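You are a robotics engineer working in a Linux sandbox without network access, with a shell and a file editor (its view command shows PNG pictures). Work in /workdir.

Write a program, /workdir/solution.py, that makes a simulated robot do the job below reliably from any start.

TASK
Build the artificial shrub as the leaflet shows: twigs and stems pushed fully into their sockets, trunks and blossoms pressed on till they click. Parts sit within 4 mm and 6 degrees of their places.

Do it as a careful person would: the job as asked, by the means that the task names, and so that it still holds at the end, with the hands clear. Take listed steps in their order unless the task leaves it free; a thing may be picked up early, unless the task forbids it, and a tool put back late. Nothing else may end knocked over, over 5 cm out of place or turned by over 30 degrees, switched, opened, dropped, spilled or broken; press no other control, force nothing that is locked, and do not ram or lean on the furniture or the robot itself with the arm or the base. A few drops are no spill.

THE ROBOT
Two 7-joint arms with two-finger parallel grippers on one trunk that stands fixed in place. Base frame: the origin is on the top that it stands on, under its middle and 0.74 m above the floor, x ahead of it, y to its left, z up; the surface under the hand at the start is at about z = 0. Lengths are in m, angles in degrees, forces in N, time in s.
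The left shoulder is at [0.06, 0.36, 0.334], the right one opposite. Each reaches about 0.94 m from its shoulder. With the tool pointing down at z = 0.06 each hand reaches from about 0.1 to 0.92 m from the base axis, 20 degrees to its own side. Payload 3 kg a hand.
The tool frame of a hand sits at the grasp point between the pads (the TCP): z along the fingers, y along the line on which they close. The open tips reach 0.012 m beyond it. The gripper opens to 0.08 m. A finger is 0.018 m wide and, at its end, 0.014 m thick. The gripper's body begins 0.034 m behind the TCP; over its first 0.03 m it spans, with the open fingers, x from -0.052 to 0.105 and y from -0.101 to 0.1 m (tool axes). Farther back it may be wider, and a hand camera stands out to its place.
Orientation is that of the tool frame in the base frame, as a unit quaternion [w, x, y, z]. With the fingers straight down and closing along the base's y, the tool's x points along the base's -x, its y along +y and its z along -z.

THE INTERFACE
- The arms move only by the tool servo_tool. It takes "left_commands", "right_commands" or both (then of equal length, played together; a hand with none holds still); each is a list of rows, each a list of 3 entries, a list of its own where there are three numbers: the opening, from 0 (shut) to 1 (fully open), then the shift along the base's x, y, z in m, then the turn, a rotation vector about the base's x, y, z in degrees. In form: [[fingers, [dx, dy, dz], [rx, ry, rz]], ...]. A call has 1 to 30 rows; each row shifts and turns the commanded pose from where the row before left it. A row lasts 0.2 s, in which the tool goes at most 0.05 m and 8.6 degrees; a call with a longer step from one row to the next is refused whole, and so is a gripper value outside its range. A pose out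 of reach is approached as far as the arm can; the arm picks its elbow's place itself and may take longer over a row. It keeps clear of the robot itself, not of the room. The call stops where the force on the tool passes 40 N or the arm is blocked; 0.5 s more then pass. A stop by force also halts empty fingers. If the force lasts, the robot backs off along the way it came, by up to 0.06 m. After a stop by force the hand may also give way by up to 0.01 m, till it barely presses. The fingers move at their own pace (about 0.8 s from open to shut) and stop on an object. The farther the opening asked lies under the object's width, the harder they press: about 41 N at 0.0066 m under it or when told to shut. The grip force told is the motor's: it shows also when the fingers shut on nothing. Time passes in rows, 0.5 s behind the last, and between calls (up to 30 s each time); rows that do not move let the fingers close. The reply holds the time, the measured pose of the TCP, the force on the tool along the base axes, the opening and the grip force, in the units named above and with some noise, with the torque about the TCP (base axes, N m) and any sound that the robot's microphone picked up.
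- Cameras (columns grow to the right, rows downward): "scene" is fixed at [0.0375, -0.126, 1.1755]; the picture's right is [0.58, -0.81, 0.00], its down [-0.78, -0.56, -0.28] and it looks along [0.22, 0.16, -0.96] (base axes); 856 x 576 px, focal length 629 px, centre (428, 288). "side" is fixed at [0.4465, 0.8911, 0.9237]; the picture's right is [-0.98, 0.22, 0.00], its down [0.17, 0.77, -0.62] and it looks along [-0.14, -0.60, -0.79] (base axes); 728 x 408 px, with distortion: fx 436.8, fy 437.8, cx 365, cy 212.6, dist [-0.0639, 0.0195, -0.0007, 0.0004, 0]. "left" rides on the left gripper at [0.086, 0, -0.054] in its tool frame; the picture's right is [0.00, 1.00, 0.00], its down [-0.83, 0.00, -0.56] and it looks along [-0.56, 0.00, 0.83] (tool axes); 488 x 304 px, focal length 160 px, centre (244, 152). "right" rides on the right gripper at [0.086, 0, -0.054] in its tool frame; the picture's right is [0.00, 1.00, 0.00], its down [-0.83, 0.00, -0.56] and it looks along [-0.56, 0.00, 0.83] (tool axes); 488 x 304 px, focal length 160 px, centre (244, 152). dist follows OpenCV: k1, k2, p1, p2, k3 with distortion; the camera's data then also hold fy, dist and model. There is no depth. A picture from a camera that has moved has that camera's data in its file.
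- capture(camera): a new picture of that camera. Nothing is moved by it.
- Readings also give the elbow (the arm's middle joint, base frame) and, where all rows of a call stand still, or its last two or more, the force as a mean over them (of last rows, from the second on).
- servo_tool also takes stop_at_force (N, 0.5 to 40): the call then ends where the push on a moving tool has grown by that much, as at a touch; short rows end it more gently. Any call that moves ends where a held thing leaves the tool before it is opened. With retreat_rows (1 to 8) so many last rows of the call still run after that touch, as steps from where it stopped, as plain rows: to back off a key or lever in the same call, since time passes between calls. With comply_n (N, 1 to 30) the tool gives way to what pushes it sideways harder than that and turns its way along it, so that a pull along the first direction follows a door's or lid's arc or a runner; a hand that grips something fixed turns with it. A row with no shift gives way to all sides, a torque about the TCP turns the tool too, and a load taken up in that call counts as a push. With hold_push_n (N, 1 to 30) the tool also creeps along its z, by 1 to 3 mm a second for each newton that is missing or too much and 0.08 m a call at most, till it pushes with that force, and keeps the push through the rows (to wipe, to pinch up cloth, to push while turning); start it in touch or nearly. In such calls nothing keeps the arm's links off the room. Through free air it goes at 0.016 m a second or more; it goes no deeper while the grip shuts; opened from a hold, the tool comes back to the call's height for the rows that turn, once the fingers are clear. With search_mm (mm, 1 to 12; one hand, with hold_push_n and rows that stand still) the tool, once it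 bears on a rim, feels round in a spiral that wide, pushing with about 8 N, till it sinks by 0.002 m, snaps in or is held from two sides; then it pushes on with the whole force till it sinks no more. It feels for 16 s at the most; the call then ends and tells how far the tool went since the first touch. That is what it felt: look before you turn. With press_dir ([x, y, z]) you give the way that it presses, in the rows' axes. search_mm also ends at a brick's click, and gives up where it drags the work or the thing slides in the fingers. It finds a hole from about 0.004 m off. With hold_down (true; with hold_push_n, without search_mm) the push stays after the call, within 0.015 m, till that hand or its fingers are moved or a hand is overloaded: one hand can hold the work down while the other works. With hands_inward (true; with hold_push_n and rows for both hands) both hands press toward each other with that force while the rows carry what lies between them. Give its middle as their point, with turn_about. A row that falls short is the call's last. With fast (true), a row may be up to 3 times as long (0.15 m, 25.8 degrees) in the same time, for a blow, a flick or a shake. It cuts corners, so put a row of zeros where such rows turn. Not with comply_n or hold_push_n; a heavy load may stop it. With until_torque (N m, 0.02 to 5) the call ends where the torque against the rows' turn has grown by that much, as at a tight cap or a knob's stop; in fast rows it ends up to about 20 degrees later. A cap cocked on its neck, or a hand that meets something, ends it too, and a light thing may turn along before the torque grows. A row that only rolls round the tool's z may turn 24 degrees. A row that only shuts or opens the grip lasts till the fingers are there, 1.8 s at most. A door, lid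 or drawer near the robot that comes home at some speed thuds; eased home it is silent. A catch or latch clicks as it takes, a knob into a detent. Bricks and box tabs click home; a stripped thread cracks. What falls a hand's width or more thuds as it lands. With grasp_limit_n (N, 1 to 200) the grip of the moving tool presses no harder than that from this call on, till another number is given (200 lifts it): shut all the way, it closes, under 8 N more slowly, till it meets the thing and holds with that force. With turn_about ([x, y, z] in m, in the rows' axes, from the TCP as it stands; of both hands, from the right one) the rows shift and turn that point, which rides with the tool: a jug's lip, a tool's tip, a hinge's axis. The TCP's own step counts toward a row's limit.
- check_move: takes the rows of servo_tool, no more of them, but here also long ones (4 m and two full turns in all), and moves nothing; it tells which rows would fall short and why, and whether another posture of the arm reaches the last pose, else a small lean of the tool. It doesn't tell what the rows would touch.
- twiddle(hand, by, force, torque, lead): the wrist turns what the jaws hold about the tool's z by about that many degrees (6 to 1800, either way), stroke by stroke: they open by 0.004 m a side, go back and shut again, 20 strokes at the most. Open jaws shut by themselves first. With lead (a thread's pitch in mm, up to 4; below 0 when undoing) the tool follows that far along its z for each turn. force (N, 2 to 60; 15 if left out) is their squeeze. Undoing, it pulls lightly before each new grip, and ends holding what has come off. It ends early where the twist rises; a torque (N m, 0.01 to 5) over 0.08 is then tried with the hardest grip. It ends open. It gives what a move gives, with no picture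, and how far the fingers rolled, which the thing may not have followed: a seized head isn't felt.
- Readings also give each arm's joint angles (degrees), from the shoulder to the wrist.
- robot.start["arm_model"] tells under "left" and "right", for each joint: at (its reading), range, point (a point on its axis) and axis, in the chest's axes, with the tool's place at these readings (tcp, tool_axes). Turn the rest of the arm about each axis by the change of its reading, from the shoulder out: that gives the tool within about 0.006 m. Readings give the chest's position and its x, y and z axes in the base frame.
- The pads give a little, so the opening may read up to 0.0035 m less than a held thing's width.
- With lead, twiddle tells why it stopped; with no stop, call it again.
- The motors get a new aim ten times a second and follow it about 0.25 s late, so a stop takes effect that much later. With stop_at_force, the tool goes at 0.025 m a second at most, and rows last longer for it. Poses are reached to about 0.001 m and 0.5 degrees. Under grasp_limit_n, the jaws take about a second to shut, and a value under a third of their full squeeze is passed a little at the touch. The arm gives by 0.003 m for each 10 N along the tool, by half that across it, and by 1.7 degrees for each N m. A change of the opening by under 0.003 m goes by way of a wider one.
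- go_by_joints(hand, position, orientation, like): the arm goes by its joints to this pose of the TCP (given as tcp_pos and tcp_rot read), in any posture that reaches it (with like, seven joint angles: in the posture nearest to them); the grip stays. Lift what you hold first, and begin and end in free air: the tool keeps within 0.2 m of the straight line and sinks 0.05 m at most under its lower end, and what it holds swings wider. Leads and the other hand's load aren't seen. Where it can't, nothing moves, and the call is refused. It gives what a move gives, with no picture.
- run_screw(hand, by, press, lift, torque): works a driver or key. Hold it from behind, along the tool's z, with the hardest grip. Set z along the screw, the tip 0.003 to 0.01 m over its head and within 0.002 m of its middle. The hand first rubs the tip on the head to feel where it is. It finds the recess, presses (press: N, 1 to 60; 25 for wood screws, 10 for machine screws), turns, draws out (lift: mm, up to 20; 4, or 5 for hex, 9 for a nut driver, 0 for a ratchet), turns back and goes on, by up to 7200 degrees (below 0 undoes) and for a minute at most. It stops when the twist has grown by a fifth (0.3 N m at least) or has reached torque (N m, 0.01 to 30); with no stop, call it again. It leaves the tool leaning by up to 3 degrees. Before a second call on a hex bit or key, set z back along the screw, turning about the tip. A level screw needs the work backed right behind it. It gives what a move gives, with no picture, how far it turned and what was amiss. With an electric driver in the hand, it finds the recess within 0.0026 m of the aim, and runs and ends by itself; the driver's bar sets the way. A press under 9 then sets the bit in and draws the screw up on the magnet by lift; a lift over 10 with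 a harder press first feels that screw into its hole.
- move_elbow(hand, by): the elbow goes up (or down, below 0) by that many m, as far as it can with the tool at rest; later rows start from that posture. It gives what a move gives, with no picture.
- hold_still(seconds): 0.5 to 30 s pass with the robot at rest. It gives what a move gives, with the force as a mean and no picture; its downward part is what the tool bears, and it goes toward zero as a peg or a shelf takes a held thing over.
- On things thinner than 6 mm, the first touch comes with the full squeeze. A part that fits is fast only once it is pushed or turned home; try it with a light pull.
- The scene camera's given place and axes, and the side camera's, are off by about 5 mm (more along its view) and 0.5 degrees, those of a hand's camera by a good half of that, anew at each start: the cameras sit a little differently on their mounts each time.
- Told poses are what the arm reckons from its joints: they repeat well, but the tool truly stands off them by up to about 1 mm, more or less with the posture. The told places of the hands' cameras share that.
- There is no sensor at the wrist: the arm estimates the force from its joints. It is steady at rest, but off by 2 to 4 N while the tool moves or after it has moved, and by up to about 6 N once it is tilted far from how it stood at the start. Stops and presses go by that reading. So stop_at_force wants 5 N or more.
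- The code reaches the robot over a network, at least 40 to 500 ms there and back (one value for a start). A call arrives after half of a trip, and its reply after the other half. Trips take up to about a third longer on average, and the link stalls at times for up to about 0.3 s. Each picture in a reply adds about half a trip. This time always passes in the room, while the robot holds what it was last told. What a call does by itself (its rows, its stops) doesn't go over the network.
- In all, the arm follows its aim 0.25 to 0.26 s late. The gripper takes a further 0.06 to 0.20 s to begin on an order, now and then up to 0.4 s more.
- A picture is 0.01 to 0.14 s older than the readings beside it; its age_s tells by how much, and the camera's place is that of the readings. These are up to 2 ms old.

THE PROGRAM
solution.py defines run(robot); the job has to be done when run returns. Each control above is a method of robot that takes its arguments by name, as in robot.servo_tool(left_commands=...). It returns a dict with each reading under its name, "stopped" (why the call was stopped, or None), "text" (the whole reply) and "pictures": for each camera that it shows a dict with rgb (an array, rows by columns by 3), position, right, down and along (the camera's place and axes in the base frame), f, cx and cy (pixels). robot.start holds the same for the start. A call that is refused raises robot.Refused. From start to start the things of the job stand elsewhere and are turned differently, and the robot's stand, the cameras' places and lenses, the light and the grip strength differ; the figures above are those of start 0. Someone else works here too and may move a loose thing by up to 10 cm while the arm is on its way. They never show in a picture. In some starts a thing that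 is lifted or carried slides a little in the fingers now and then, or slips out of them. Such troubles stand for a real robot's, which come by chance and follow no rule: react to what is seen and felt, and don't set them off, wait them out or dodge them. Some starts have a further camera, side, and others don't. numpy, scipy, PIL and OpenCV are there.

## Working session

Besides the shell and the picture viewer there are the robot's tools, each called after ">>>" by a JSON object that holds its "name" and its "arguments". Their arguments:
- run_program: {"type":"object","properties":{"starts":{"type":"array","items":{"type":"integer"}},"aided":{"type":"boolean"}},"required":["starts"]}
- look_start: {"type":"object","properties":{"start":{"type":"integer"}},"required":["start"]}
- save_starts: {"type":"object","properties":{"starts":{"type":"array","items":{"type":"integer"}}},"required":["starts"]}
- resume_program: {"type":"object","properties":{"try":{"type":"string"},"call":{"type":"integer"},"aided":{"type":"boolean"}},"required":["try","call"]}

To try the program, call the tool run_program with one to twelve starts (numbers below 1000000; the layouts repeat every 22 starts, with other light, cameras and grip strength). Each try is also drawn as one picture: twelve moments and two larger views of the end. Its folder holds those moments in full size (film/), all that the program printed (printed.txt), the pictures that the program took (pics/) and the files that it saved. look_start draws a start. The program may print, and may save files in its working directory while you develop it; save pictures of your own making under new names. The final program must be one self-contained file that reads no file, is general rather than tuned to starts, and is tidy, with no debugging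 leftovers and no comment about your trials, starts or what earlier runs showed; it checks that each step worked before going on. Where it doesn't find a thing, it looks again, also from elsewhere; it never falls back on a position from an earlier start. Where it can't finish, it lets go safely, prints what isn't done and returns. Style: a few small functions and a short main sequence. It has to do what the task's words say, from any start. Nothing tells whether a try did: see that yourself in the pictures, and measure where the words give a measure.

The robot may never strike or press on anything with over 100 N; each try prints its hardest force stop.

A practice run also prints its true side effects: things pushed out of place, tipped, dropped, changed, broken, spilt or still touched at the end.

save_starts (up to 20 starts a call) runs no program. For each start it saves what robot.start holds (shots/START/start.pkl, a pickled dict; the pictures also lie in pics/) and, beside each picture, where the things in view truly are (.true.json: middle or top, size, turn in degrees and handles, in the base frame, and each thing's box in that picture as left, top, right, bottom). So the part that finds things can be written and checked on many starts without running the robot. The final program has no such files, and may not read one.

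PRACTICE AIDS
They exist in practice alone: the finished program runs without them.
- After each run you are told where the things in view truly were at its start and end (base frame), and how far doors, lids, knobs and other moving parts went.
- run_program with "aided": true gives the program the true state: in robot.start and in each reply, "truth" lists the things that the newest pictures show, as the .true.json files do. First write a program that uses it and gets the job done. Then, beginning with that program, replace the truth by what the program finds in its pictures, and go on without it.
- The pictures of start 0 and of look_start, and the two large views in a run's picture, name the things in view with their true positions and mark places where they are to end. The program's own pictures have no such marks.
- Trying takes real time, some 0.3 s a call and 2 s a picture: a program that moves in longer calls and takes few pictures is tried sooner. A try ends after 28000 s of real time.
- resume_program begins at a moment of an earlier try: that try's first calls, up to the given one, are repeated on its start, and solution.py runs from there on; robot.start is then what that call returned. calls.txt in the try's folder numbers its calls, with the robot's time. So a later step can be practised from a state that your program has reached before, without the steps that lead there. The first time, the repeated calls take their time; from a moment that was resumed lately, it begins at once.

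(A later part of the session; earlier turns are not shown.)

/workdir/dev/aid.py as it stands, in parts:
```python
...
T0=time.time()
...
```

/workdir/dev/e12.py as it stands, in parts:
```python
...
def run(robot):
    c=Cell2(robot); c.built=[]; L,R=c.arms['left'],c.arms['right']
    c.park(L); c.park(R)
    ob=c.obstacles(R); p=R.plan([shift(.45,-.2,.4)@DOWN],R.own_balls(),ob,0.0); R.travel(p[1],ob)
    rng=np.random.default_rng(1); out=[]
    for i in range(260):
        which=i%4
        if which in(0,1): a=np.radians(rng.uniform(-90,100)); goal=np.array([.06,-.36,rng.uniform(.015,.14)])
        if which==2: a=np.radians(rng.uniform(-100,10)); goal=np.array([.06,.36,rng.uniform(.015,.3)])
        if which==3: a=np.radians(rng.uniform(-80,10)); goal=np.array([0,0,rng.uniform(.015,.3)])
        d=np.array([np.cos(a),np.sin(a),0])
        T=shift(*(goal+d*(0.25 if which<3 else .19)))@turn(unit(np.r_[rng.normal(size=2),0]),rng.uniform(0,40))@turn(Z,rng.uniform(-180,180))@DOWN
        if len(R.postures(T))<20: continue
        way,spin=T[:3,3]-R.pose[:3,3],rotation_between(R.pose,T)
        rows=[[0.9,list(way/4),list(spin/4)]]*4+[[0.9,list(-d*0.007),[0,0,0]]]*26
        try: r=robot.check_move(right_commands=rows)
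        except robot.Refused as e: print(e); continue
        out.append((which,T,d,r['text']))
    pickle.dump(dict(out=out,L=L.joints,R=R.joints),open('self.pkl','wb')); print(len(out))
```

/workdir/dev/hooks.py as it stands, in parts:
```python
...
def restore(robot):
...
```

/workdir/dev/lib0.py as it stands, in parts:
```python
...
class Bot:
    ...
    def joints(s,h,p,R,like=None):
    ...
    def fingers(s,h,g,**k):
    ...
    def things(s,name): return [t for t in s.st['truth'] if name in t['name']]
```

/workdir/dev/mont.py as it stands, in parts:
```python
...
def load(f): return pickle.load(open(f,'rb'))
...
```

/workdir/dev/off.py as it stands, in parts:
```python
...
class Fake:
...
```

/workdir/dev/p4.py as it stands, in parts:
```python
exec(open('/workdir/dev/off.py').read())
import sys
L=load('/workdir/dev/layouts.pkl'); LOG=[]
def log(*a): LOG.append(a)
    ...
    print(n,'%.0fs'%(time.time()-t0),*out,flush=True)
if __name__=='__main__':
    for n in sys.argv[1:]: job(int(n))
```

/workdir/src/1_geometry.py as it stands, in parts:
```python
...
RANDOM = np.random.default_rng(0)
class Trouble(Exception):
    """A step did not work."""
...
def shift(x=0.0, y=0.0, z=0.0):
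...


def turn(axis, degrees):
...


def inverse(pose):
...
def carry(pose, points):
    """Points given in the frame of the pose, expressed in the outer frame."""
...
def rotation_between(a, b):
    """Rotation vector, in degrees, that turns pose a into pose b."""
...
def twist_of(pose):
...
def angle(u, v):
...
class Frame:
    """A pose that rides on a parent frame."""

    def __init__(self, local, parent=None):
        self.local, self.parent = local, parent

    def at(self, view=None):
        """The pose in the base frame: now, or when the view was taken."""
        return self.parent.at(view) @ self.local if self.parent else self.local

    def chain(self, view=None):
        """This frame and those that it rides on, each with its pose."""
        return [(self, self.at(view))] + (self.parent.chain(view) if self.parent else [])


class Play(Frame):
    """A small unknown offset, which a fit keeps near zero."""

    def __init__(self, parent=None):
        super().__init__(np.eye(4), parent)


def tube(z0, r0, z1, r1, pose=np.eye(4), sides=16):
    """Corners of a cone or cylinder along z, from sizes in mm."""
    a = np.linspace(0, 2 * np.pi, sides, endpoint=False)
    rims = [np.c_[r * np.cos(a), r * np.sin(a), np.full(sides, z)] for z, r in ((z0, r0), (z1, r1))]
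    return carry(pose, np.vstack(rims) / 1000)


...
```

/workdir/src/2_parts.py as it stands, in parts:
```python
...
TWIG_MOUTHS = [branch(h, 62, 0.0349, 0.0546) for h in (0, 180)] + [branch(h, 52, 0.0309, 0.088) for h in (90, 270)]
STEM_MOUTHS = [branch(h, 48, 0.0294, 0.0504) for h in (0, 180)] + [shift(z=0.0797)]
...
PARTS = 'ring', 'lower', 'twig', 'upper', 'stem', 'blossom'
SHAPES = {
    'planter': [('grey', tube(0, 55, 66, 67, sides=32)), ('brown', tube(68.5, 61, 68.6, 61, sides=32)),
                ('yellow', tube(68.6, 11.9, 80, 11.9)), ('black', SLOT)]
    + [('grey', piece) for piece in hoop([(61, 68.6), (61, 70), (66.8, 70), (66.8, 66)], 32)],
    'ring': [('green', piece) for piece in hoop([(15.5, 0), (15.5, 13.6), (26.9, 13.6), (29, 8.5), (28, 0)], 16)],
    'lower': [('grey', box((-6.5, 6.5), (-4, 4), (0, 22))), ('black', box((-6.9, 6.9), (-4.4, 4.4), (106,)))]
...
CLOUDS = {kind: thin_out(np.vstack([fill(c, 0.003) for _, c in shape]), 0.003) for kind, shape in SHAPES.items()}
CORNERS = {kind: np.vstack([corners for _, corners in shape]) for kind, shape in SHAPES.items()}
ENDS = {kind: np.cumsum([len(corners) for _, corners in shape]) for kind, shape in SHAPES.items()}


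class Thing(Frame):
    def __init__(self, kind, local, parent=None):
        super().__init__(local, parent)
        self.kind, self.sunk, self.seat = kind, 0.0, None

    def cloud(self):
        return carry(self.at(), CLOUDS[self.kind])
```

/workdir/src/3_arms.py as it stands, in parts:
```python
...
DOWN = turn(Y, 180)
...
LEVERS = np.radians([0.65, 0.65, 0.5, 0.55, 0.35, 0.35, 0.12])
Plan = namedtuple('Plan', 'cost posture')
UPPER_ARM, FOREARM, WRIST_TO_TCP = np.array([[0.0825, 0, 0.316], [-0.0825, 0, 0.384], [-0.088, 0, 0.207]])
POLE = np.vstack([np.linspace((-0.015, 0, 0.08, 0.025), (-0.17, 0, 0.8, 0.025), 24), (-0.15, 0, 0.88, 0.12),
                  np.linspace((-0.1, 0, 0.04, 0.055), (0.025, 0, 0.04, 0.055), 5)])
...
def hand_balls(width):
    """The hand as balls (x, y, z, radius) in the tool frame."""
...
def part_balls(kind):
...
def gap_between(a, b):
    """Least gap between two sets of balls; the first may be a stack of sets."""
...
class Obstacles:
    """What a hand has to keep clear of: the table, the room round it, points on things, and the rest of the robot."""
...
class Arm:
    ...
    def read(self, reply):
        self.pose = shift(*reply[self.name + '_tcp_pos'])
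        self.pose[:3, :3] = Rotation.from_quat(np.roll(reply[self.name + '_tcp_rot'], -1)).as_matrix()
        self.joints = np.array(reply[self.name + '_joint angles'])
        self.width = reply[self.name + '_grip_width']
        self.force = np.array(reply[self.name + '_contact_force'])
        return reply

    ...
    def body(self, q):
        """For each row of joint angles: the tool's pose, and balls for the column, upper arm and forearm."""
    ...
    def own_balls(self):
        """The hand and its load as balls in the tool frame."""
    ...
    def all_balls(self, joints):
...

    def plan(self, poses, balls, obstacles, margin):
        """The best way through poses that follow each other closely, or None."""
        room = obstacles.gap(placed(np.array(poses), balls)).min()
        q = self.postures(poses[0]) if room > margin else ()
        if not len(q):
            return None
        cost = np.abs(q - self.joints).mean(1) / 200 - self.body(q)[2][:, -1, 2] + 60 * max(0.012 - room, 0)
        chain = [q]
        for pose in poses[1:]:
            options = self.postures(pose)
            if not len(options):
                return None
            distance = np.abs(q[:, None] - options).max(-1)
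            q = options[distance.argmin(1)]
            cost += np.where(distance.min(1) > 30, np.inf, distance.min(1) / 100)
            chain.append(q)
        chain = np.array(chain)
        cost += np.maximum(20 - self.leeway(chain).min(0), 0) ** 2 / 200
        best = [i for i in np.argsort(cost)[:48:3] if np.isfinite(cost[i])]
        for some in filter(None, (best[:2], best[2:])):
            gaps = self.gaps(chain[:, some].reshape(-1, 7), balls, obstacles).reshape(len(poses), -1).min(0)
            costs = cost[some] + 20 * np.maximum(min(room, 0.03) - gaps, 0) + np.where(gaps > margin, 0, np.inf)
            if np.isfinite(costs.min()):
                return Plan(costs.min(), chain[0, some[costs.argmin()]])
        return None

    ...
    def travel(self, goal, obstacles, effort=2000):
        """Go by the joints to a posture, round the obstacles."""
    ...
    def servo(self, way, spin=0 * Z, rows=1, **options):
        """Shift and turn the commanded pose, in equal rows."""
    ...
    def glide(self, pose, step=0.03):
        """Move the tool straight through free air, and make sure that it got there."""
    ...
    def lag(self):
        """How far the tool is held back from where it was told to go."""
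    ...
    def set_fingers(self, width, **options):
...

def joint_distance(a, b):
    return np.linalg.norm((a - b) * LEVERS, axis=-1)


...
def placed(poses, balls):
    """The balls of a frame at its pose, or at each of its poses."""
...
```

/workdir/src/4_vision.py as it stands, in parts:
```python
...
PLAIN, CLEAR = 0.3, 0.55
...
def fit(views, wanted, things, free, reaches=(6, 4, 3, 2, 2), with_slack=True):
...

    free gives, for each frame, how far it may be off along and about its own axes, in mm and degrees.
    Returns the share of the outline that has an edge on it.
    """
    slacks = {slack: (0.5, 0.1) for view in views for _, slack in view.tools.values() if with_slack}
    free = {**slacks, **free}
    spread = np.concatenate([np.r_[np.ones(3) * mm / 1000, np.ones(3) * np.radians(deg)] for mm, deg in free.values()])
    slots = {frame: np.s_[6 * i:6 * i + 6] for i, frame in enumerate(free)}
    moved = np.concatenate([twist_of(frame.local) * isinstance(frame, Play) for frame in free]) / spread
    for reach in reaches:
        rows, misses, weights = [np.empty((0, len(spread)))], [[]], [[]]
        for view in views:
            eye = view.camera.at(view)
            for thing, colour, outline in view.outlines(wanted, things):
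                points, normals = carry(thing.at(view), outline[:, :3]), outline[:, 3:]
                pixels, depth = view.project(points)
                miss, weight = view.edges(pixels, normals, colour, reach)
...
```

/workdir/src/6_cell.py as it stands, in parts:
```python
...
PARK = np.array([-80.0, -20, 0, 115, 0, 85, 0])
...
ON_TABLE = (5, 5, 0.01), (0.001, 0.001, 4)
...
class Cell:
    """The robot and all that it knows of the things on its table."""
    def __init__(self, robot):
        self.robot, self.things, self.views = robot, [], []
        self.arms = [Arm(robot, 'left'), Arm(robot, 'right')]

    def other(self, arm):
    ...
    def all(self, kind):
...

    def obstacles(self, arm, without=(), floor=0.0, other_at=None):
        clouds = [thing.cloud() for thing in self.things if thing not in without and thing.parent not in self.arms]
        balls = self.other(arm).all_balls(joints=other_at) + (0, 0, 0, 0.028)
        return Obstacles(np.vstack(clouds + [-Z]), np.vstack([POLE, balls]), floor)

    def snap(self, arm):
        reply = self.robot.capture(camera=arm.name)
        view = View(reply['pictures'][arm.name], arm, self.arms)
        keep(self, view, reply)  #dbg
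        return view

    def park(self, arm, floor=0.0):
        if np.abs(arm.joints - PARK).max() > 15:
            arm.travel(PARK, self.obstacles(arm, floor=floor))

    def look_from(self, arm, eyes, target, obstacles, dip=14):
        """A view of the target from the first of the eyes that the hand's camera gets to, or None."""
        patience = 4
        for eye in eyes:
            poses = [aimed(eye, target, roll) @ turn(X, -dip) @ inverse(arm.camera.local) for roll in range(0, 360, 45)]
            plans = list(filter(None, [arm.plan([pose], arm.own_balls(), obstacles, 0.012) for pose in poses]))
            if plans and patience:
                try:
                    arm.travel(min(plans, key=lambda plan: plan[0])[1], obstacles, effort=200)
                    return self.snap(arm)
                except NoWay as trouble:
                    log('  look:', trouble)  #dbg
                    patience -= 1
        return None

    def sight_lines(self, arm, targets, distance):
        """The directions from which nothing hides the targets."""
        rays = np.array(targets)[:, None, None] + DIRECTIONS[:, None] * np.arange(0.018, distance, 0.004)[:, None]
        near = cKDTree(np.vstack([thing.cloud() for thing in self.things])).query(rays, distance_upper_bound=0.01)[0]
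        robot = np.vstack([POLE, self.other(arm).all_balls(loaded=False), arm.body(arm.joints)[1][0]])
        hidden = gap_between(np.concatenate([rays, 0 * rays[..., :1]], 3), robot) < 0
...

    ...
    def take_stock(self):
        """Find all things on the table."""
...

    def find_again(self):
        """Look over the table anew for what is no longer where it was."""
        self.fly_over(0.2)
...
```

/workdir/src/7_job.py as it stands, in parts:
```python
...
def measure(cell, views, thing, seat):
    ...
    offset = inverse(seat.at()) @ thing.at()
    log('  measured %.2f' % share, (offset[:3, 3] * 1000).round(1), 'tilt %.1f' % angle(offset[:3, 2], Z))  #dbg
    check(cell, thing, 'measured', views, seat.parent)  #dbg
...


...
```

```bash
cd /workdir; python3 - <<'E'
p='src/1_geometry.py'; s=open(p).read()
a=s.index("class Play(Frame)"); b=s.index("def tube(")
s=s[:a]+s[b:]
s=s.replace('''    """A pose that rides on a parent frame."""

    def __init__(self, local, parent=None):
        self.local, self.parent = local, parent
''','''    """A pose that rides on a parent frame. If it has a home, a fit keeps it near that."""

    def __init__(self, local, parent=None, home=None):
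        self.local, self.parent, self.home = local, parent, home
''')
s=s.replace('''def tube(''','''def play(parent=None):
    """A frame for a small unknown offset."""
    return Frame(np.eye(4), parent, np.eye(4))


def tube(''')
open(p,'w').write(s)
p='src/3_arms.py'; s=open(p).read()
s=s.replace("Play(","play(")
open(p,'w').write(s)
p='src/4_vision.py'; s=open(p).read()
s=s.replace("np.concatenate([twist_of(frame.local) * isinstance(frame, Play) for frame in free]) / spread","np.concatenate([np.zeros(6) if f.home is None else twist_of(inverse(f.home) @ f.local) for f in free]) / spread")
open(p,'w').write(s)
p='src/2_parts.py'; s=open(p).read()
a=s.index("class Thing(Frame)")
s=s[:a]+'''Joint = namedtuple('Joint', 'host seats depth')
# For each part: what it goes into or onto, its seats there, and over how long a way it is engaged.
JOINTS = {'ring': Joint('planter', [shift(z=0.0668)], 0.0135),
          'lower': Joint('planter', [shift(z=0.0584)], 0.022),
          'twig': Joint('lower', [mouth @ shift(z=-0.0191) for mouth in TWIG_MOUTHS], 0.0202),
          'upper': Joint('lower', [shift(z=0.09)], 0.016),
          'stem': Joint('upper', [mouth @ shift(z=-0.0191) for mouth in STEM_MOUTHS], 0.0202),
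          'blossom': Joint('stem', [shift(z=0.0803)], 0.009)}


class Thing(Frame):
    def __init__(self, kind, local, parent=None):
        super().__init__(local, parent)
        self.kind, self.sunk, self.seat, self.tried = kind, 0.0, None, []

    def cloud(self):
        return carry(self.at(), CLOUDS[self.kind])

    def mount(self, seat, spin):
        """Note that the part is in this seat."""
        self.seat, self.parent = seat, seat.parent
        self.local = self.home = seat.local @ turn(Z, spin)
        self.sunk = 0 if self.kind in ('ring', 'blossom') else JOINTS[self.kind].depth + 0.002

    def loosen(self):
        """Note that the part is neither held nor seated."""
        self.local, self.parent, self.seat, self.home = self.at(), None, None, None

    def is_home(self):
        offset = inverse(self.home) @ self.local
        return np.linalg.norm(offset[:3, 3]) < 0.0035 and angle(offset[:3, 2], Z) < 7


def open_seats(things, kind):
    """The empty seats for a kind of part, on the planter and on what is built already."""
    hosts = [thing for thing in things if thing.kind == JOINTS[kind].host and (thing.seat or thing.kind == 'planter')]
    return [Frame(seat, host) for host in hosts for seat in JOINTS[kind].seats
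            if not any(thing.seat and thing.parent is host and thing.seat.local is seat for thing in things)]


def yet_to_come(things):
    """Stand-ins for the parts that the shrub still lacks."""
    ghosts = []
    for kind in PARTS:
        for seat in open_seats(things + ghosts, kind):
            ghosts.append(Thing(kind, None))
            ghosts[-1].mount(seat, 0)
    return ghosts

'''
s=s.replace("ENDS = {kind: np.cumsum([len(corners) for _, corners in shape]) for kind, shape in SHAPES.items()}\n\n\n","ENDS = {kind: np.cumsum([len(corners) for _, corners in shape]) for kind, shape in SHAPES.items()}\n")
open(p,'w').write(s)

p='src/6_cell.py'; s=open(p).read()
a=s.index("    def obstacles(self"); b=s.index("    def snap(")
s=s[:a]+'''    def loose(self, *kinds):
        return [thing for thing in self.things if thing.kind in kinds and not thing.parent]

    def obstacles(self, arm, without=None, also=(), floor=0.0, other_at=PARK):
        clouds = [thing.cloud() for thing in [*self.things, *also] if thing not in (without, arm.load)]
        balls = self.other(arm).all_balls(other_at) + (0, 0, 0, 0.028)
        return Obstacles(np.vstack(clouds + [-Z]), np.vstack([POLE, balls]), floor)

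'''+s[b:]
s=s.replace('''        if np.abs(arm.joints - PARK).max() > 15:
            arm.travel(PARK, self.obstacles(arm, floor=floor))''','''        if np.abs(arm.joints - PARK).max() > 12:
            arm.travel(PARK, self.obstacles(arm, floor=floor, other_at=self.other(arm).joints))''')
s=s.replace("min(plans, key=lambda plan: plan[0])[1], obstacles, effort=200","cheapest(plans).posture, obstacles, effort=300")
s=s.replace("plans = list(filter(None, [arm.plan([pose], arm.own_balls(), obstacles, 0.012) for pose in poses]))\n            if plans and patience:",
            "plan = cheapest(arm.plan([pose], arm.own_balls(), obstacles, 0.012) for pose in poses) if patience else None\n            if plan:")
s=s.replace("cheapest(plans).posture","plan.posture")
s=s.replace("self.other(arm).all_balls(loaded=False)","self.other(arm).all_balls(PARK)")
open(p,'w').write(s)
p='src/3_arms.py'; s=open(p).read()
s=s.replace('''def joint_distance(''','''def cheapest(options):
    return min(filter(None, options), key=lambda option: option.cost, default=None)


def joint_distance(''')
s=s.replace("Plan = namedtuple('Plan', 'cost posture')","Plan = namedtuple('Plan', 'cost posture tag')")
s=s.replace("def plan(self, poses, balls, obstacles, margin):","def plan(self, poses, balls, obstacles, margin, tag=None):").replace("chain[0, some[costs.argmin()]])","chain[0, some[costs.argmin()]], tag)")
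open(p,'w').write(s)
E
cat > src/7_planning.py <<'E'
# ---------------------------------------------------------------- planning

Grasp = namedtuple('Grasp', 'pose width cost')
Pick = namedtuple('Pick', 'cost thing arm grasp posture seat', defaults=[None])
ALL_ROUND = range(0, 360, 15)
KEYED = 'lower', 'upper'
# Where each part may be held: the height, how far the TCP stays short of the axis, the headings, and the width there.
HANDLES = {'ring': [(0.018, 0, ALL_ROUND, 0.055)],
           'lower': [(0.095, 0, (90, 270), 0.0206), (0.103, 0.005, ALL_ROUND, 0.0206)],
           'twig': [(0.131, 0, (90, 270), 0.022), (0.122, 0, (45, 135, 225, 315), 0.0325)],
           'upper': [(0.07, 0, ALL_ROUND, 0.015), (0.074, 0.005, ALL_ROUND, 0.015)],
           'stem': [(0.08, 0, ALL_ROUND, 0.01), (0.081, 0.005, ALL_ROUND, 0.01)],
           'blossom': [(0.019, 0, ALL_ROUND, 0.044)]}
TILTS = (0, 15), (30,), (45,), (60,), (75, 90), (105, 120, 135, 150, 165, 180)
EXTRA_OPENING, APPROACH, RUN_UP, MARGIN = 0.02, 0.055, 0.03, 0.003


def backed(pose, distance):
    return pose @ shift(z=-distance)


def is_clean(kind, pose, width):
    """Whether only the pads meet the part in this grasp."""
    x, y, z = carry(inverse(pose), CLOUDS[kind]).T
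    swept = (abs(x) < 0.0105) & (z < 0.013) & (abs(y) < width / 2 + 0.03)
    balls = hand_balls(width)
    return ((abs(y) < width / 2 + 0.003 + np.maximum(-0.008 - z, 0) / 3)[swept].all()
            and gap_between(placed(pose, balls[balls[:, 2] < -0.03]), part_balls(kind)) > 0)


@functools.cache
def grasp_families(kind, tilts):
    """The grasps with the hand tilted so against the part's axis, in families that are alike at the seat."""
    families = {}
    for (rank, (height, short, headings, width)), tilt, sign in itertools.product(enumerate(HANDLES[kind]), tilts, (1, -1)):
        for heading in headings if tilt % 180 or sign > 0 else ():
            pose = backed(shift(z=height) @ turn(Z, heading) @ DOWN @ turn(Y, sign * tilt), short)
            if is_clean(kind, pose, width):
                key = rank, sign * tilt, heading % 180 * (kind in KEYED)
                families.setdefault(key, []).append(Grasp(pose, width, tilt / 50 + rank / 2))
    return list(families.values())


def way_up(thing):
    """The shift that frees a part from where it stands."""
    pose = thing.at()
    in_hole = thing.sunk or pose[2, 3] > 0.004 and pose[2, 2] > 0.9
    return shift(*(0.028 * pose[:3, 2] if in_hole else 0.012 * Z))


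def best_pick(arm, thing, family, obstacles):
    """The best way to take a part with a grasp of this family, or None."""
    tools = thing.at() @ np.array([grasp.pose for grasp in family])
    balls, picks = hand_balls(family[0].width + EXTRA_OPENING), []
    for i in np.argsort(-obstacles.gap(placed(tools, balls)) + RANDOM.uniform(0, 0.004, len(tools))):
        tool, grasp = tools[i], family[i]
        away = backed(way_up(thing) @ tool, APPROACH)
        if len(picks) == 4 or any(a is arm and np.abs(g.pose - grasp.pose).max() < 0.3 for a, g in thing.tried):
            continue
        plan = arm.plan([backed(tool, APPROACH), tool, way_up(thing) @ tool, away], balls, obstacles, MARGIN)
        if plan and obstacles.gap(placed(away @ inverse(grasp.pose), part_balls(thing.kind))) > 0:
            picks.append(Pick(plan.cost + grasp.cost, thing, arm, grasp, plan.posture))
    return cheapest(picks)


def easiest_pick(cell, thing, tiers=TILTS, also=()):
    """A way to take a part with the hand as little tilted as can be, or None."""
    obstacles = {arm: cell.obstacles(arm, thing, also) for arm in cell.arms}
    picks = (cheapest(best_pick(arm, thing, family, obstacles[arm]) for arm in cell.arms
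                      for family in grasp_families(thing.kind, tilts)) for tilts in tiers)
    return next(filter(None, picks), None)


def place_plan(arm, kind, seat, grasp, obstacles, margin=MARGIN):
    """The best way to put a part that is held so into its seat, tagged with the part's spin, or None."""
    depth, balls, plans = JOINTS[kind].depth, hand_balls(grasp.width + EXTRA_OPENING), []
    for spin in (0, 180) if kind in KEYED else ALL_ROUND:
        poses = [seat.at() @ turn(Z, spin) @ shift(z=z) @ grasp.pose for z in (depth + RUN_UP, depth, 0)]
        plans.append(arm.plan(poses + [backed(poses[-1], APPROACH)], balls, obstacles, margin - 0.003 * (kind == 'ring'), spin))
    return cheapest(plans)


def choose(cell, things, tiers=TILTS[:-1]):
    """The pick and seat for the next step: the hardest seat first, with the hand as little tilted as can be."""
    kind = things[0].kind
    seats, found = open_seats(cell.things, kind), []
    obstacles = {(arm, thing): cell.obstacles(arm, thing) for arm in cell.arms for thing in things}
    for tilts in tiers:
        options = {seat: [] for seat in seats}
        for arm, family in itertools.product(cell.arms, grasp_families(kind, tilts) if seats else ()):
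            pick = cheapest(best_pick(arm, thing, family, obstacles[arm, thing]) for thing in things)
            for seat in seats if pick else ():
                if plan := place_plan(arm, kind, seat, pick.grasp, obstacles[arm, pick.thing]):
                    options[seat].append(pick._replace(cost=pick.cost + plan.cost, seat=seat))
        found += [cheapest(options[seat]) for seat in seats if options[seat]]
        seats = [seat for seat in seats if not options[seat]]
    return max(found, key=lambda pick: pick.cost, default=None)


def hemmed_in(cell):
    """The loose parts that would be hard to get at under the finished shrub."""
    middle, ghosts = cell.all('planter')[0].at()[:3, 3], yet_to_come(cell.things)
    near = [thing for thing in cell.loose(*PARTS) if np.linalg.norm(thing.at()[:3, 3] - middle) < 0.26]
    return [thing for thing in near if not easiest_pick(cell, thing, TILTS[:2], ghosts) and
            (easiest_pick(cell, thing, TILTS[:2]) or not easiest_pick(cell, thing, TILTS[2:4], ghosts))]


def free_spots(cell, arm):
    """Places on the table with room round them, the best first."""
    middle = cell.all('planter')[0].at()[:3, 3]
    spots = np.mgrid[0.12:0.6:0.04, -0.48:0.5:0.04].reshape(2, -1).T + (0, middle[1])
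    points = np.vstack([thing.cloud() for thing in cell.things + yet_to_come(cell.things) if thing is not arm.load])
    room = cKDTree(points[:, :2]).query(spots)[0]
    for foot in [a.shoulder for a in cell.arms] + [POLE[0]]:
        room = np.minimum(room, np.linalg.norm(spots - foot[:2], axis=1) - 0.13)
    merit = np.minimum(room, 0.11) - 0.1 * np.linalg.norm(spots - middle[:2], axis=1)
    return [spots[i] for i in np.argsort(-merit)[:30] if room[i] > 0.05]


def aside_plans(cell, arm):
    """Ways to set the load down on the table, as upright as the grasp allows, tagged with the tool's pose."""
    obstacles, spots, grasp = cell.obstacles(arm), free_spots(cell, arm), inverse(arm.held())
    balls = hand_balls(arm.width + EXTRA_OPENING)
    for lean in (0, 30, -30, 60, -60, 90, -90, 120, -120):
        tool = turn(grasp[:3, 1], lean) @ grasp
        hand = placed(tool, balls)
        part_low = carry(tool @ arm.held(), CORNERS[arm.load.kind])[:, 2].min()
        drop = max(part_low - (hand[:, 2] - hand[:, 3]).min(), 0)
        for spot in spots if drop < (0.04 if lean else 0.002) else ():
            tools = [shift(*spot, drop - part_low) @ turn(Z, spin) @ tool for spin in ALL_ROUND[::2]]
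            if plan := cheapest(arm.plan([shift(z=RUN_UP) @ t, t, backed(t, APPROACH)], balls, obstacles, 0, t) for t in tools):
                yield plan


E
git -C . status >/dev/null 2>&1; rm src/7_job.py; cat > src/8_job.py <<'E'
# ---------------------------------------------------------------- handling

SQUEEZE = {'ring': 15, 'blossom': 20}
CLICK_FORCE = {'lower': 22, 'upper': 22, 'blossom': 8}
TOUCH_FORCE = 4.5
# Offsets in mm at which a joint is tried: first along the line that the hand's camera judges worst.
PROBES = (0, 0), (1.2, 0), (-1.2, 0), (0, 1.1), (0, -1.1), (2.4, 0), (-2.4, 0), (1.4, 1.6), (-1.4, -1.6), (1.4, -1.6), (-1.4, 1.6)
# How far, in mm and degrees, each thing may be off its place on the shrub, and a part off its place in the fingers.
LEEWAY = {'planter': ((1, 1, 0.01), (0.01, 0.01, 1)), 'lower': (0.15, 0.15), 'upper': (0.15, 0.15), 'stem': (0.3, 3)}
IN_HAND = (0.2, 0.2, 0.2), (0.5, 1, 1)


def look_at_loose(cell, views, thing):
    upright = thing.at()[2, 2] > 0.99 and not thing.sunk
    if settle(views, thing, cell.things, spread=((2, 2, 0.3), (0.5, 0.5, 3)) if upright else (1.5, 2)) < PLAIN:
        raise Trouble(f'the {thing.kind} is not where it was')
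    check(cell, thing, 'loose')  #dbg


def look_at_load(cell, arm):
    """A view of the load, which may have slid in the fingers or out of them."""
    view, thing = cell.snap(arm), arm.load
    before, thing.local, arm.grip.local = thing.local, arm.held(), np.eye(4)
    if arm.width < 0.003 or settle([view], thing, cell.things, spread=(2, 3)) < PLAIN:
        raise Trouble(f'the {thing.kind} is not in the fingers as it was')
    slid = twist_of(thing.local @ inverse(before))
    log('  in hand', (slid * ([1000] * 3 + [57] * 3)).round(1))  #dbg
    check(cell, thing, 'held')  #dbg
    if np.linalg.norm(slid[:3]) < 0.002 and np.linalg.norm(slid[3:]) < 0.06:
        thing.local = before
    return view


def pick_up(cell, pick):
    _, thing, arm, grasp, posture, _ = pick
    log('PICK', thing.kind, thing.at()[:3, 3].round(3), arm.name, 'tilt %.0f' % np.degrees(np.arctan2(-grasp.pose[2, 0], -grasp.pose[2, 2])), 'cost %.1f' % pick.cost, pick.seat and pick.seat.at()[:3, 2].round(1))  #dbg
    cell.park(cell.other(arm))
    arm.set_fingers(grasp.width + EXTRA_OPENING)
    thing.tried.append((arm, grasp))
    arm.travel(posture, cell.obstacles(arm))
    views = [cell.snap(arm)]
    look_at_loose(cell, views, thing)
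    arm.glide(backed(thing.at() @ grasp.pose, 0.04))
    arm.glide(thing.at() @ grasp.pose, 0.012)
    look_at_loose(cell, views + [cell.snap(arm)], thing)
    arm.set_fingers(0, grasp_limit_n=SQUEEZE.get(thing.kind, 40))
    log('  width', arm.width)  #dbg
    if abs(arm.width - grasp.width) > 0.007:
        let_go(arm)
        raise Trouble(f'the fingers did not close on the {thing.kind}')
    lifted, held = way_up(thing) @ arm.at(), inverse(arm.at()) @ thing.at()
    thing.local = shift(y=(grasp.pose @ held)[1, 3] * 0 - (held @ grasp.pose)[1, 3]) @ held
    thing.parent, thing.sunk, arm.load, arm.grip.local = arm.grip, 0, thing, np.eye(4)
    arm.glide(lifted, 0.008)
    arm.glide(backed(lifted, APPROACH), 0.02)
    look_at_load(cell, arm)


def let_go(arm):
    """Open the fingers and draw the hand back."""
    if arm.load and arm.load.parent is arm.grip:
        arm.load.loosen()
    arm.load = None
    arm.set_fingers(arm.width + EXTRA_OPENING)
    arm.glide(backed(arm.at(), APPROACH), 0.015)


def push(arm, direction, distance, force_before):
    """Push on by a distance. Returns the force that resists, and whether something clicked."""
    reply = arm.servo(direction * distance, rows=int(distance / 0.0025) + 1)
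    force = max((force_before - arm.force) @ direction, 3000 * (arm.lag() @ direction))
    log('    push %.1f F %.1f lag %.1f' % (distance * 1000, (force_before - arm.force) @ direction, 1000 * arm.lag() @ direction))  #dbg
    return force, 'snap' in reply['text']


def measure(cell, views, arm, seat):
    """Find where the load and its seat are. Returns the load's pose in the seat's frame."""
    hosts = [frame for frame, _ in seat.parent.chain()]
    free = {arm.grip: IN_HAND, **{host: LEEWAY[host.kind] for host in hosts}}
    share = fit(views, [arm.load] + hosts, cell.things, free, (4, 3, 2, 2))
    offset = inverse(seat.at()) @ arm.load.at()
    log('  measured %.2f' % share, (offset[:3, 3] * 1000).round(1), 'tilt %.1f' % angle(offset[:3, 2], Z), 'grip', (twist_of(arm.grip.local) * ([1000] * 3 + [57] * 3)).round(1))  #dbg
    check(cell, arm.load, 'measured', views, seat.parent)  #dbg
    return offset


def press_home(arm, seat):
    """Push the load along its seat's axis. Tells whether it went all the way, and clicked if it should."""
    kind, inward, force_before = arm.load.kind, -seat.at()[:3, 2], arm.force
    depth = JOINTS[kind].depth

    def height():
        return (inverse(seat.at()) @ arm.load.at())[2, 3]

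    told = height() - arm.lag() @ inward
    for goal in [depth - 0.001, depth - 0.003, depth - 0.005, *np.arange(0.003, -0.012, -0.0015)]:
        force, clicked = push(arm, inward, told - goal, force_before)
        told, near_home = goal, height() < 0.004
        if clicked or force > (CLICK_FORCE.get(kind, TOUCH_FORCE) if near_home else TOUCH_FORCE) or height() < -0.004:
            break
    log('  ended at %.1f' % (height() * 1000), 'F %.1f' % force, clicked)  #dbg
    return clicked if kind in CLICK_FORCE else abs(height()) < 0.004 and force > TOUCH_FORCE


def put_in(cell, arm, seat):
    """Bring the load to its seat, line it up by sight, and push it home; feel round for the hole if it is missed."""
    thing, depth, obstacles = arm.load, JOINTS[arm.load.kind].depth, cell.obstacles(arm)
    plan = place_plan(arm, thing.kind, seat, Grasp(inverse(arm.held()), arm.width, 0), obstacles, MARGIN - 0.003)
    if not plan:
        raise Trouble(f'the {thing.kind} cannot be brought to its seat as it is held')

    def line_up(gap, probe=(0, 0)):
        pose = seat.at() @ turn(Z, plan.tag) @ shift(z=depth + gap)
        toward_camera = np.degrees(np.arctan2(*carry(inverse(pose), arm.camera.at()[:3, 3])[1::-1]))
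        arm.glide(pose @ shift(*carry(turn(Z, toward_camera), (*probe, 0)) / 1000) @ inverse(arm.held()), 0.012)

    arm.travel(plan.posture, obstacles)
    views = [look_at_load(cell, arm)]
    cell.look_at_shrub(views)
    for gap in (0.012, 0.004):
        measure(cell, views, arm, seat)
        line_up(gap)
        views.append(cell.snap(arm))
    for probe in PROBES:
        measure(cell, views, arm, seat)
        line_up(0.003, probe)
        if press_home(arm, seat):
            thing.mount(seat, plan.tag)
            let_go(arm)
            return look_at_seated(cell, [cell.snap(arm)], thing)
        arm.glide(seat.at() @ shift(z=depth + 0.005 - (inverse(seat.at()) @ thing.at())[2, 3]) @ inverse(seat.at()) @ arm.at(), 0.004)
        views = [look_at_load(cell, arm)]
    line_up(RUN_UP)
    raise Trouble(f'the {thing.kind} does not go home')


def look_at_seated(cell, views, thing):
    share = settle(views, thing, cell.things, spread=(0.5, 3))
    log('  seated %.2f' % share, (twist_of(inverse(thing.home) @ thing.local) * ([1000] * 3 + [57] * 3)).round(1))  #dbg
    check(cell, thing, 'seated')  #dbg
    if share < PLAIN or not thing.is_home():
        raise Trouble(f'the {thing.kind} is not seen in its seat')


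def set_aside(cell, arm, suits=lambda thing: True):
    """Stand the load on a free spot of the table, one that suits if there is any."""
    thing, plans = arm.load, list(itertools.islice(aside_plans(cell, arm), 12))
    if not plans:
        raise Trouble(f'there is no place to set the {thing.kind} down')
    plan = next((plan for plan in plans if suits(Thing(thing.kind, plan.tag @ arm.held()))), plans[0])
    log('ASIDE', thing.kind, (plan.tag @ arm.held())[:3, 2:].T.round(3).tolist(), len(plans))  #dbg
    arm.travel(plan.posture, cell.obstacles(arm))
    arm.glide(shift(z=0.004) @ plan.tag, 0.012)
    force_before = arm.force
    for _ in range(4):
        if push(arm, -Z, 0.0015, force_before)[0] > 2.5:
            break
    thing.tried = []
    let_go(arm)
    look_at_loose(cell, [cell.snap(arm)], thing)


# ---------------------------------------------------------------- the job

SETBACKS = 12


def make_way(cell, wanted):
    """Give a part that cannot be taken straight to its seat a better place, or else a neighbour that is in the way."""
    def distance(thing):
        return min(np.linalg.norm((thing.at() - other.at())[:3, 3]) for other in wanted)

    for thing in sorted(cell.loose(*PARTS), key=distance)[:len(wanted) + 3]:
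        if pick := easiest_pick(cell, thing):
            pick_up(cell, pick)
            return set_aside(cell, pick.arm, lambda moved: thing not in wanted or choose(cell, [moved], TILTS[:2]))
    raise Trouble(f'no {wanted[0].kind} can be got at')


def add_part(cell, kind):
    """Put the next part of this kind on the shrub, or do what has to come before that."""
    parts = cell.loose(kind)
    if not parts:
        raise Trouble(f'no loose {kind} is to be seen')
    if kind == 'twig' and not cell.cleared:
        for thing in hemmed_in(cell):
            if thing.kind == kind:
                parts = [thing]
            elif pick := easiest_pick(cell, thing):
                pick_up(cell, pick)
                set_aside(cell, pick.arm)
        cell.cleared = len(parts) > 1
    pick = choose(cell, parts)
    if not pick:
        return make_way(cell, parts)
    pick_up(cell, pick)
    put_in(cell, pick.arm, pick.seat)


def empty_hands(cell):
    for arm in cell.arms:
        if arm.load and arm.width < 0.003:
            cell.things.remove(arm.load)
            arm.load = None
        elif arm.load:
            set_aside(cell, arm)


def next_kind(cell):
    return next((kind for kind in PARTS if open_seats(cell.things, kind)), None)


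def build(cell):
    """Go through the leaflet's steps; after a setback, look over everything anew and go on from what is there."""
    for setbacks in range(SETBACKS):
        try:
            if setbacks:
                empty_hands(cell)
                cell.find_again()
            for _ in range(30):
                checkpoint(cell)  #dbg
                if not next_kind(cell):
                    return
                add_part(cell, next_kind(cell))
        except Trouble as trouble:
            print(f'Setback: {trouble}.')


def run(robot):
    cell = restore(robot)  #dbg
    if not cell.things:  #dbg
        cell.take_stock()
    build(cell)
    for arm in cell.arms:
        cell.park(arm)
E
python3 - <<'E'
p='/workdir/src/8_job.py'; s=open(p).read()
s=s.replace("shift(y=(grasp.pose @ held)[1, 3] * 0 - (held @ grasp.pose)[1, 3]) @ held","shift(y=-(held @ grasp.pose)[1, 3]) @ held")
open(p,'w').write(s)
p='/workdir/src/6_cell.py'; s=open(p).read()
s=s.replace("self.robot, self.things, self.views = robot, [], []","self.robot, self.things, self.views, self.cleared = robot, [], [], False")
s=s.replace('''    def find_again(self):''','''    def look_at_shrub(self, views):
        """Make sure that the planter, with what is built on it, stands where it stood."""
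        planter = self.all('planter')[0]
        share = fit(views, [planter] + [thing for thing in self.things if thing.seat], self.things, {planter: ON_TABLE}, (5, 3, 2))
        log('  shrub %.2f' % share)  #dbg
        if share < PLAIN:
            raise Trouble('the planter is not where it was')

    def find_again(self):''')
open(p,'w').write(s)
E
cat > dev/sim.py <<'E'
# kinematic stand-in: python3 dev/sim.py [-v] [-r seed] layouts...
exec(open('/workdir/dev/off.py').read())
import sys,traceback
L=load('/workdir/dev/layouts.pkl'); LOG=[]; VERB='-v' in sys.argv
def log(*a):
    LOG.append(a)
    if VERB and not str(a[0]).startswith(('    push','  measured','  in hand','  seated','  shrub','  ended','  width')): print('%4.0f'%(time.time()-T0),*a,flush=True)
def check(*a,**k): pass
checkpoint=check
def settle(*a,**k): return 1
fit=settle
class Sim:
    Refused=KeyError
    def __init__(s,n): s.start=Fake(n).start; s.hops=0; s.worst=1; s.path=0
    def reply(s,arm,q,text=''):
        T=arm.body(q)[0][0]; n=arm.name; w=arm.opening*.08 if arm.opening else s.width
        return {n+'_tcp_pos':T[:3,3],n+'_tcp_rot':np.roll(Rotation.from_matrix(T[:3,:3]).as_quat(),1),n+'_joint angles':q,n+'_grip_width':w,n+'_contact_force':0*Z,'stopped':None,'text':text}
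    def go_by_joints(s,hand,position,orientation,like):
        arm=s.cell.arms[hand=='right']; s.hops+=1; s.path+=joint_distance(arm.joints,np.array(like)); return s.reply(arm,np.array(like))
    def servo_tool(s,**k):
        arm=s.cell.arms['right_commands' in k]; q=arm.joints.copy()
        for _ in range(25):
            T=arm.body(np.vstack([q,q+np.eye(7)*.1]))[0]; f=lambda a,b:np.r_[(b-a)[:3,3],np.radians(rotation_between(a,b))*.3]
            e=f(T[0],arm.aim)
            if np.abs(e).max()<1e-5: break
            J=np.array([f(T[0],t) for t in T[1:]]).T/.1; d=J.T@np.linalg.solve(J@J.T+1e-8*np.eye(6),e); q=np.clip(q+d*min(1,8/np.abs(d).max()),arm.low-[0,0,0,0,0,35,0],arm.high)
        return s.reply(arm,q)
def press_home(arm,seat):
    arm.servo(-seat.at()[:3,2]*(inverse(seat.at())@arm.load.at())[2,3]); return True
def push(arm,d,dist,f): arm.servo(d*dist); return 3*(arm.load.cloud()[:,2].min()<.0005),False
_pick=pick_up
def pick_up(cell,pick): cell.robot.width=pick.grasp.width; _pick(cell,pick)
Cell.snap=lambda s,a:None
Cell.find_again=lambda s:None
def world(n,seed=None):
    r=Sim(n); cell=r.cell=Cell(r); cell.things=[Thing(k,p.copy()) for k,p in L[n]]
    for a in cell.arms: a.joints=PARK.copy(); a.aim=a.pose=a.body(PARK)[0][0]
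    if seed:
        g=np.random.default_rng(seed*100+n)
        for t in cell.loose(*PARTS):
            if abs(t.local[2,3])>.004 or t.local[2,2]<.99: continue
            tree=cKDTree(np.vstack([o.cloud() for o in cell.things if o is not t])[:,:2]); old=t.local
            for _ in range(50):
                t.local=shift(*g.uniform(-.07,.07,2))@old@turn(Z,g.uniform(0,360)); p=t.local[:2,3]
                if tree.query(t.cloud()[:,:2])[0].min()>.025 and .04<p[0]<.6 and min(np.linalg.norm(p-c) for c in((.04,.36),(.04,-.36),(-.03,0)))>.13: break
            else: t.local=old
    return cell
def job(n,seed=None):
    global SETBACKS
    SETBACKS=3; cell=world(n,seed); t0=time.time(); LOG.clear(); build(cell)
    try:
        for a in cell.arms: cell.park(a)
    except Trouble as t: print('PARK',t)
    out=[('%s%s%s'%(a[1][:2],a[3][0].upper(),a[4][5:]) if a[0]=='PICK' else '>aside' if a[0]=='ASIDE' else '(r%d)'%a[1]) for a in LOG if a[0] in('PICK','ASIDE','  route')]
    print(n,'FAIL' if next_kind(cell) else 'ok','%.0fs hops %d path %.0f'%(time.time()-t0,cell.robot.hops,cell.robot.path),*out,flush=True)
if __name__=='__main__':
    args=[a for a in sys.argv[1:] if a!='-v']; seed=None
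    if args[0]=='-r': seed=int(args[1]); args=args[2:]
    for n in args: job(int(n),seed)
E
export OMP_NUM_THREADS=1 OPENBLAS_NUM_THREADS=1; cat > tmp/g.py <<'E'
__name__='x'; exec(open('/workdir/dev/sim.py').read())
for kind in PARTS:
    out={}
    for tilts in TILTS:
        for fam in grasp_families(kind,tilts):
            for g in fam:
                t=round(np.degrees(np.arctan2(-g.pose[2,0],-g.pose[2,2]))); r=round((g.cost-abs(t)/50)*2); out[r,t]=out.get((r,t),0)+1
    print(kind,[' '.join('%d:%d'%(t,n) for (r,t),n in sorted(out.items()) if r==k and t>=0) for k in (0,1)])
cell=world(0); print(cell.arms[0].pose[:3,3]); print(time.time()-T0)
E
python3 tmp/g.py; timeout 500 python3 dev/sim.py -v 9
```

```text
ring ['0:24 15:24 30:24 45:24 60:24 75:24 90:24 105:16 120:6 135:6 150:24 165:24', '']
lower ['0:2 15:2 30:2 45:2 60:2 75:2', '0:24 15:20 30:18 45:18 60:18 75:18 90:10 105:1']
twig ['105:2', '']
upper ['0:24 15:18 30:18 45:18 60:20 75:24 90:24 105:9 120:2', '0:24 15:24 30:24 45:24 60:24 75:24 90:24 105:24 120:7']
stem ['0:24 15:10 30:10 45:14 60:10 75:24 90:22 120:1', '0:24 15:24 30:24 45:24 60:24 75:24 90:24 105:2 120:2']
blossom ['0:24 15:24 30:24 45:24 60:24 75:24 90:24 105:24 120:24 135:24 150:24 165:24', '']
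[0.1377 0.8003 0.501 ]
0.6413393020629883
   3 PICK ring [ 0.453 -0.29   0.   ] left tilt 0 cost 0.5 [0. 0. 1.]
   6 PICK lower [0.257 0.343 0.   ] right tilt 15 cost 0.6 [0. 0. 1.]
  18 PICK blossom [0.166 0.033 0.   ] right tilt 0 cost 0.2 None
  20 ASIDE blossom [[0.0, -0.0, 1.0], [0.56, 0.03, 0.0]] 12
  30 PICK blossom [ 0.56  0.03 -0.  ] right tilt 0 cost -0.1 None
  31 ASIDE blossom [[-0.0, -0.0, 1.0], [0.56, 0.03, 0.0]] 12
  41 PICK blossom [ 0.56  0.03 -0.  ] right tilt 0 cost -0.1 None
  42 ASIDE blossom [[-0.0, 0.0, 1.0], [0.56, 0.03, 0.0]] 12
  50 PICK blossom [ 0.56  0.03 -0.  ] right tilt 0 cost -0.1 None
  52 ASIDE blossom [[-0.0, -0.0, 1.0], [0.56, 0.03, 0.0]] 12
  60 PICK blossom [ 0.56  0.03 -0.  ] right tilt 0 cost -0.1 None
  62 ASIDE blossom [[-0.0, 0.0, 1.0], [0.56, 0.03, 0.0]] 12
  70 PICK blossom [ 0.56  0.03 -0.  ] right tilt 0 cost -0.1 None
  72 ASIDE blossom [[-0.0, -0.0, 1.0], [0.56, 0.03, 0.0]] 12
  80 PICK blossom [ 0.56  0.03 -0.  ] right tilt 0 cost -0.1 None
  82 ASIDE blossom [[-0.0, 0.0, 1.0], [0.56, 0.03, 0.0]] 12
  91 PICK blossom [ 0.56  0.03 -0.  ] right tilt 0 cost -0.1 None
  92 ASIDE blossom [[-0.0, -0.0, 1.0], [0.56, 0.03, 0.0]] 12
 100 PICK blossom [ 0.56  0.03 -0.  ] right tilt 0 cost -0.1 None
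 102 ASIDE blossom [[-0.0, -0.0, 1.0], [0.56, 0.03, 0.0]] 12
 111 PICK blossom [ 0.56  0.03 -0.  ] right tilt 0 cost -0.1 None
 112 ASIDE blossom [[0.0, 0.0, 1.0], [0.56, 0.03, 0.0]] 12
 120 PICK blossom [ 0.56  0.03 -0.  ] right tilt 0 cost -0.1 None
 121 ASIDE blossom [[-0.0, -0.0, 1.0], [0.56, 0.03, 0.0]] 12
 130 PICK blossom [ 0.56  0.03 -0.  ] right tilt 0 cost -0.1 None
 131 ASIDE blossom [[-0.0, -0.0, 1.0], [0.56, 0.03, 0.0]] 12
 139 PICK blossom [ 0.56  0.03 -0.  ] right tilt 0 cost -0.1 None
 141 ASIDE blossom [[-0.0, -0.0, 1.0], [0.56, 0.03, 0.0]] 12
 149 PICK blossom [ 0.56  0.03 -0.  ] right tilt 0 cost -0.1 None
 151 ASIDE blossom [[-0.0, -0.0, 1.0], [0.56, 0.03, 0.0]] 12
 159 PICK blossom [ 0.56  0.03 -0.  ] right tilt 0 cost -0.1 None
 160 ASIDE blossom [[-0.0, -0.0, 1.0], [0.56, 0.03, 0.0]] 12
 167 PICK blossom [ 0.56  0.03 -0.  ] right tilt 0 cost -0.1 None
 168 ASIDE blossom [[-0.0, 0.0, 1.0], [0.56, 0.03, 0.0]] 12
 175 PICK blossom [ 0.56  0.03 -0.  ] right tilt 0 cost -0.1 None
 176 ASIDE blossom [[0.0, 0.0, 1.0], [0.56, 0.03, 0.0]] 12
 183 PICK blossom [ 0.56  0.03 -0.  ] right tilt 0 cost -0.1 None
 184 ASIDE blossom [[-0.0, 0.0, 1.0], [0.56, 0.03, 0.0]] 12
 191 PICK blossom [ 0.56  0.03 -0.  ] right tilt 0 cost -0.1 None
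 192 ASIDE blossom [[-0.0, -0.0, 1.0], [0.56, 0.03, 0.0]] 12
 200 PICK blossom [ 0.56  0.03 -0.  ] right tilt 0 cost -0.1 None
 201 ASIDE blossom [[0.0, 0.0, 1.0], [0.56, 0.03, 0.0]] 12
 209 PICK blossom [ 0.56  0.03 -0.  ] right tilt 0 cost -0.1 None
 210 ASIDE blossom [[-0.0, -0.0, 1.0], [0.56, 0.03, 0.0]] 12
 217 PICK blossom [ 0.56  0.03 -0.  ] right tilt 0 cost -0.1 None
 218 ASIDE blossom [[0.0, -0.0, 1.0], [0.56, 0.03, 0.0]] 12
 226 PICK blossom [ 0.56  0.03 -0.  ] right tilt 0 cost -0.1 None
 227 ASIDE blossom [[0.0, 0.0, 1.0], [0.56, 0.03, 0.0]] 12
 234 PICK blossom [ 0.56  0.03 -0.  ] right tilt 0 cost -0.1 None
 235 ASIDE blossom [[-0.0, -0.0, 1.0], [0.56, 0.03, 0.0]] 12
 243 PICK blossom [ 0.56  0.03 -0.  ] right tilt 0 cost -0.1 None
 244 ASIDE blossom [[-0.0, -0.0, 1.0], [0.56, 0.03, 0.0]] 12
 252 PICK blossom [ 0.56  0.03 -0.  ] right tilt 0 cost -0.1 None
 253 ASIDE blossom [[-0.0, -0.0, 1.0], [0.56, 0.03, 0.0]] 12
 260 PICK blossom [ 0.56  0.03 -0.  ] right tilt 0 cost -0.1 None
 261 ASIDE blossom [[0.0, 0.0, 1.0], [0.56, 0.03, 0.0]] 12
 269 PICK blossom [ 0.56  0.03 -0.  ] right tilt 0 cost -0.1 None
 270 ASIDE blossom [[-0.0, 0.0, 1.0], [0.56, 0.03, 0.0]] 12
 279 PICK blossom [ 0.56  0.03 -0.  ] right tilt 0 cost -0.1 None
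 280 ASIDE blossom [[-0.0, 0.0, 1.0], [0.56, 0.03, 0.0]] 12
 288 PICK blossom [ 0.56  0.03 -0.  ] right tilt 0 cost -0.1 None
 289 ASIDE blossom [[0.0, 0.0, 1.0], [0.56, 0.03, 0.0]] 12
 297 PICK blossom [ 0.56  0.03 -0.  ] right tilt 0 cost -0.1 None
 299 ASIDE blossom [[0.0, 0.0, 1.0], [0.56, 0.03, 0.0]] 12
 306 PICK blossom [ 0.56  0.03 -0.  ] right tilt 0 cost -0.1 None
 307 ASIDE blossom [[-0.0, 0.0, 1.0], [0.56, 0.03, 0.0]] 12
 314 PICK blossom [ 0.56  0.03 -0.  ] right tilt 0 cost -0.1 None
 315 ASIDE blossom [[-0.0, -0.0, 1.0], [0.56, 0.03, 0.0]] 12
 322 PICK blossom [ 0.56  0.03 -0.  ] right tilt 0 cost -0.1 None
 323 ASIDE blossom [[-0.0, 0.0, 1.0], [0.56, 0.03, 0.0]] 12
 330 PICK blossom [ 0.56  0.03 -0.  ] right tilt 0 cost -0.1 None
 331 ASIDE blossom [[-0.0, -0.0, 1.0], [0.56, 0.03, 0.0]] 12
 338 PICK blossom [ 0.56  0.03 -0.  ] right tilt 0 cost -0.1 None
 340 ASIDE blossom [[-0.0, 0.0, 1.0], [0.56, 0.03, 0.0]] 12
 348 PICK blossom [ 0.56  0.03 -0.  ] right tilt 0 cost -0.1 None
 349 ASIDE blossom [[-0.0, -0.0, 1.0], [0.56, 0.03, 0.0]] 12
 356 PICK blossom [ 0.56  0.03 -0.  ] right tilt 0 cost -0.1 None
 357 ASIDE blossom [[-0.0, -0.0, 1.0], [0.56, 0.03, 0.0]] 12
 364 PICK blossom [ 0.56  0.03 -0.  ] right tilt 0 cost -0.1 None
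 365 ASIDE blossom [[-0.0, 0.0, 1.0], [0.56, 0.03, 0.0]] 12
 374 PICK blossom [ 0.56  0.03 -0.  ] right tilt 0 cost -0.1 None
 375 ASIDE blossom [[-0.0, -0.0, 1.0], [0.56, 0.03, 0.0]] 12
 384 PICK blossom [ 0.56  0.03 -0.  ] right tilt 0 cost -0.1 None
 385 ASIDE blossom [[-0.0, 0.0, 1.0], [0.56, 0.03, 0.0]] 12
 394 PICK blossom [ 0.56  0.03 -0.  ] right tilt 0 cost -0.1 None
 396 ASIDE blossom [[-0.0, -0.0, 1.0], [0.56, 0.03, 0.0]] 12
 405 PICK blossom [ 0.56  0.03 -0.  ] right tilt 0 cost -0.1 None
 407 ASIDE blossom [[-0.0, -0.0, 1.0], [0.56, 0.03, 0.0]] 12
 415 PICK blossom [ 0.56  0.03 -0.  ] right tilt 0 cost -0.1 None
 417 ASIDE blossom [[-0.0, -0.0, 1.0], [0.56, 0.03, 0.0]] 12
 425 PICK blossom [ 0.56  0.03 -0.  ] right tilt 0 cost -0.1 None
 427 ASIDE blossom [[-0.0, 0.0, 1.0], [0.56, 0.03, 0.0]] 12
 435 PICK blossom [ 0.56  0.03 -0.  ] right tilt 0 cost -0.1 None
 437 ASIDE blossom [[-0.0, -0.0, 1.0], [0.56, 0.03, 0.0]] 12
 446 PICK blossom [ 0.56  0.03 -0.  ] right tilt 0 cost -0.1 None
 447 ASIDE blossom [[-0.0, 0.0, 1.0], [0.56, 0.03, 0.0]] 12
 455 PICK blossom [ 0.56  0.03 -0.  ] right tilt 0 cost -0.1 None
 457 ASIDE blossom [[0.0, -0.0, 1.0], [0.56, 0.03, 0.0]] 12
 465 PICK blossom [ 0.56  0.03 -0.  ] right tilt 0 cost -0.1 None
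 466 ASIDE blossom [[-0.0, -0.0, 1.0], [0.56, 0.03, 0.0]] 12
 475 PICK blossom [ 0.56  0.03 -0.  ] right tilt 0 cost -0.1 None
 476 ASIDE blossom [[-0.0, 0.0, 1.0], [0.56, 0.03, 0.0]] 12
 485 PICK blossom [ 0.56  0.03 -0.  ] right tilt 0 cost -0.1 None
 486 ASIDE blossom [[-0.0, -0.0, 1.0], [0.56, 0.03, 0.0]] 12
```

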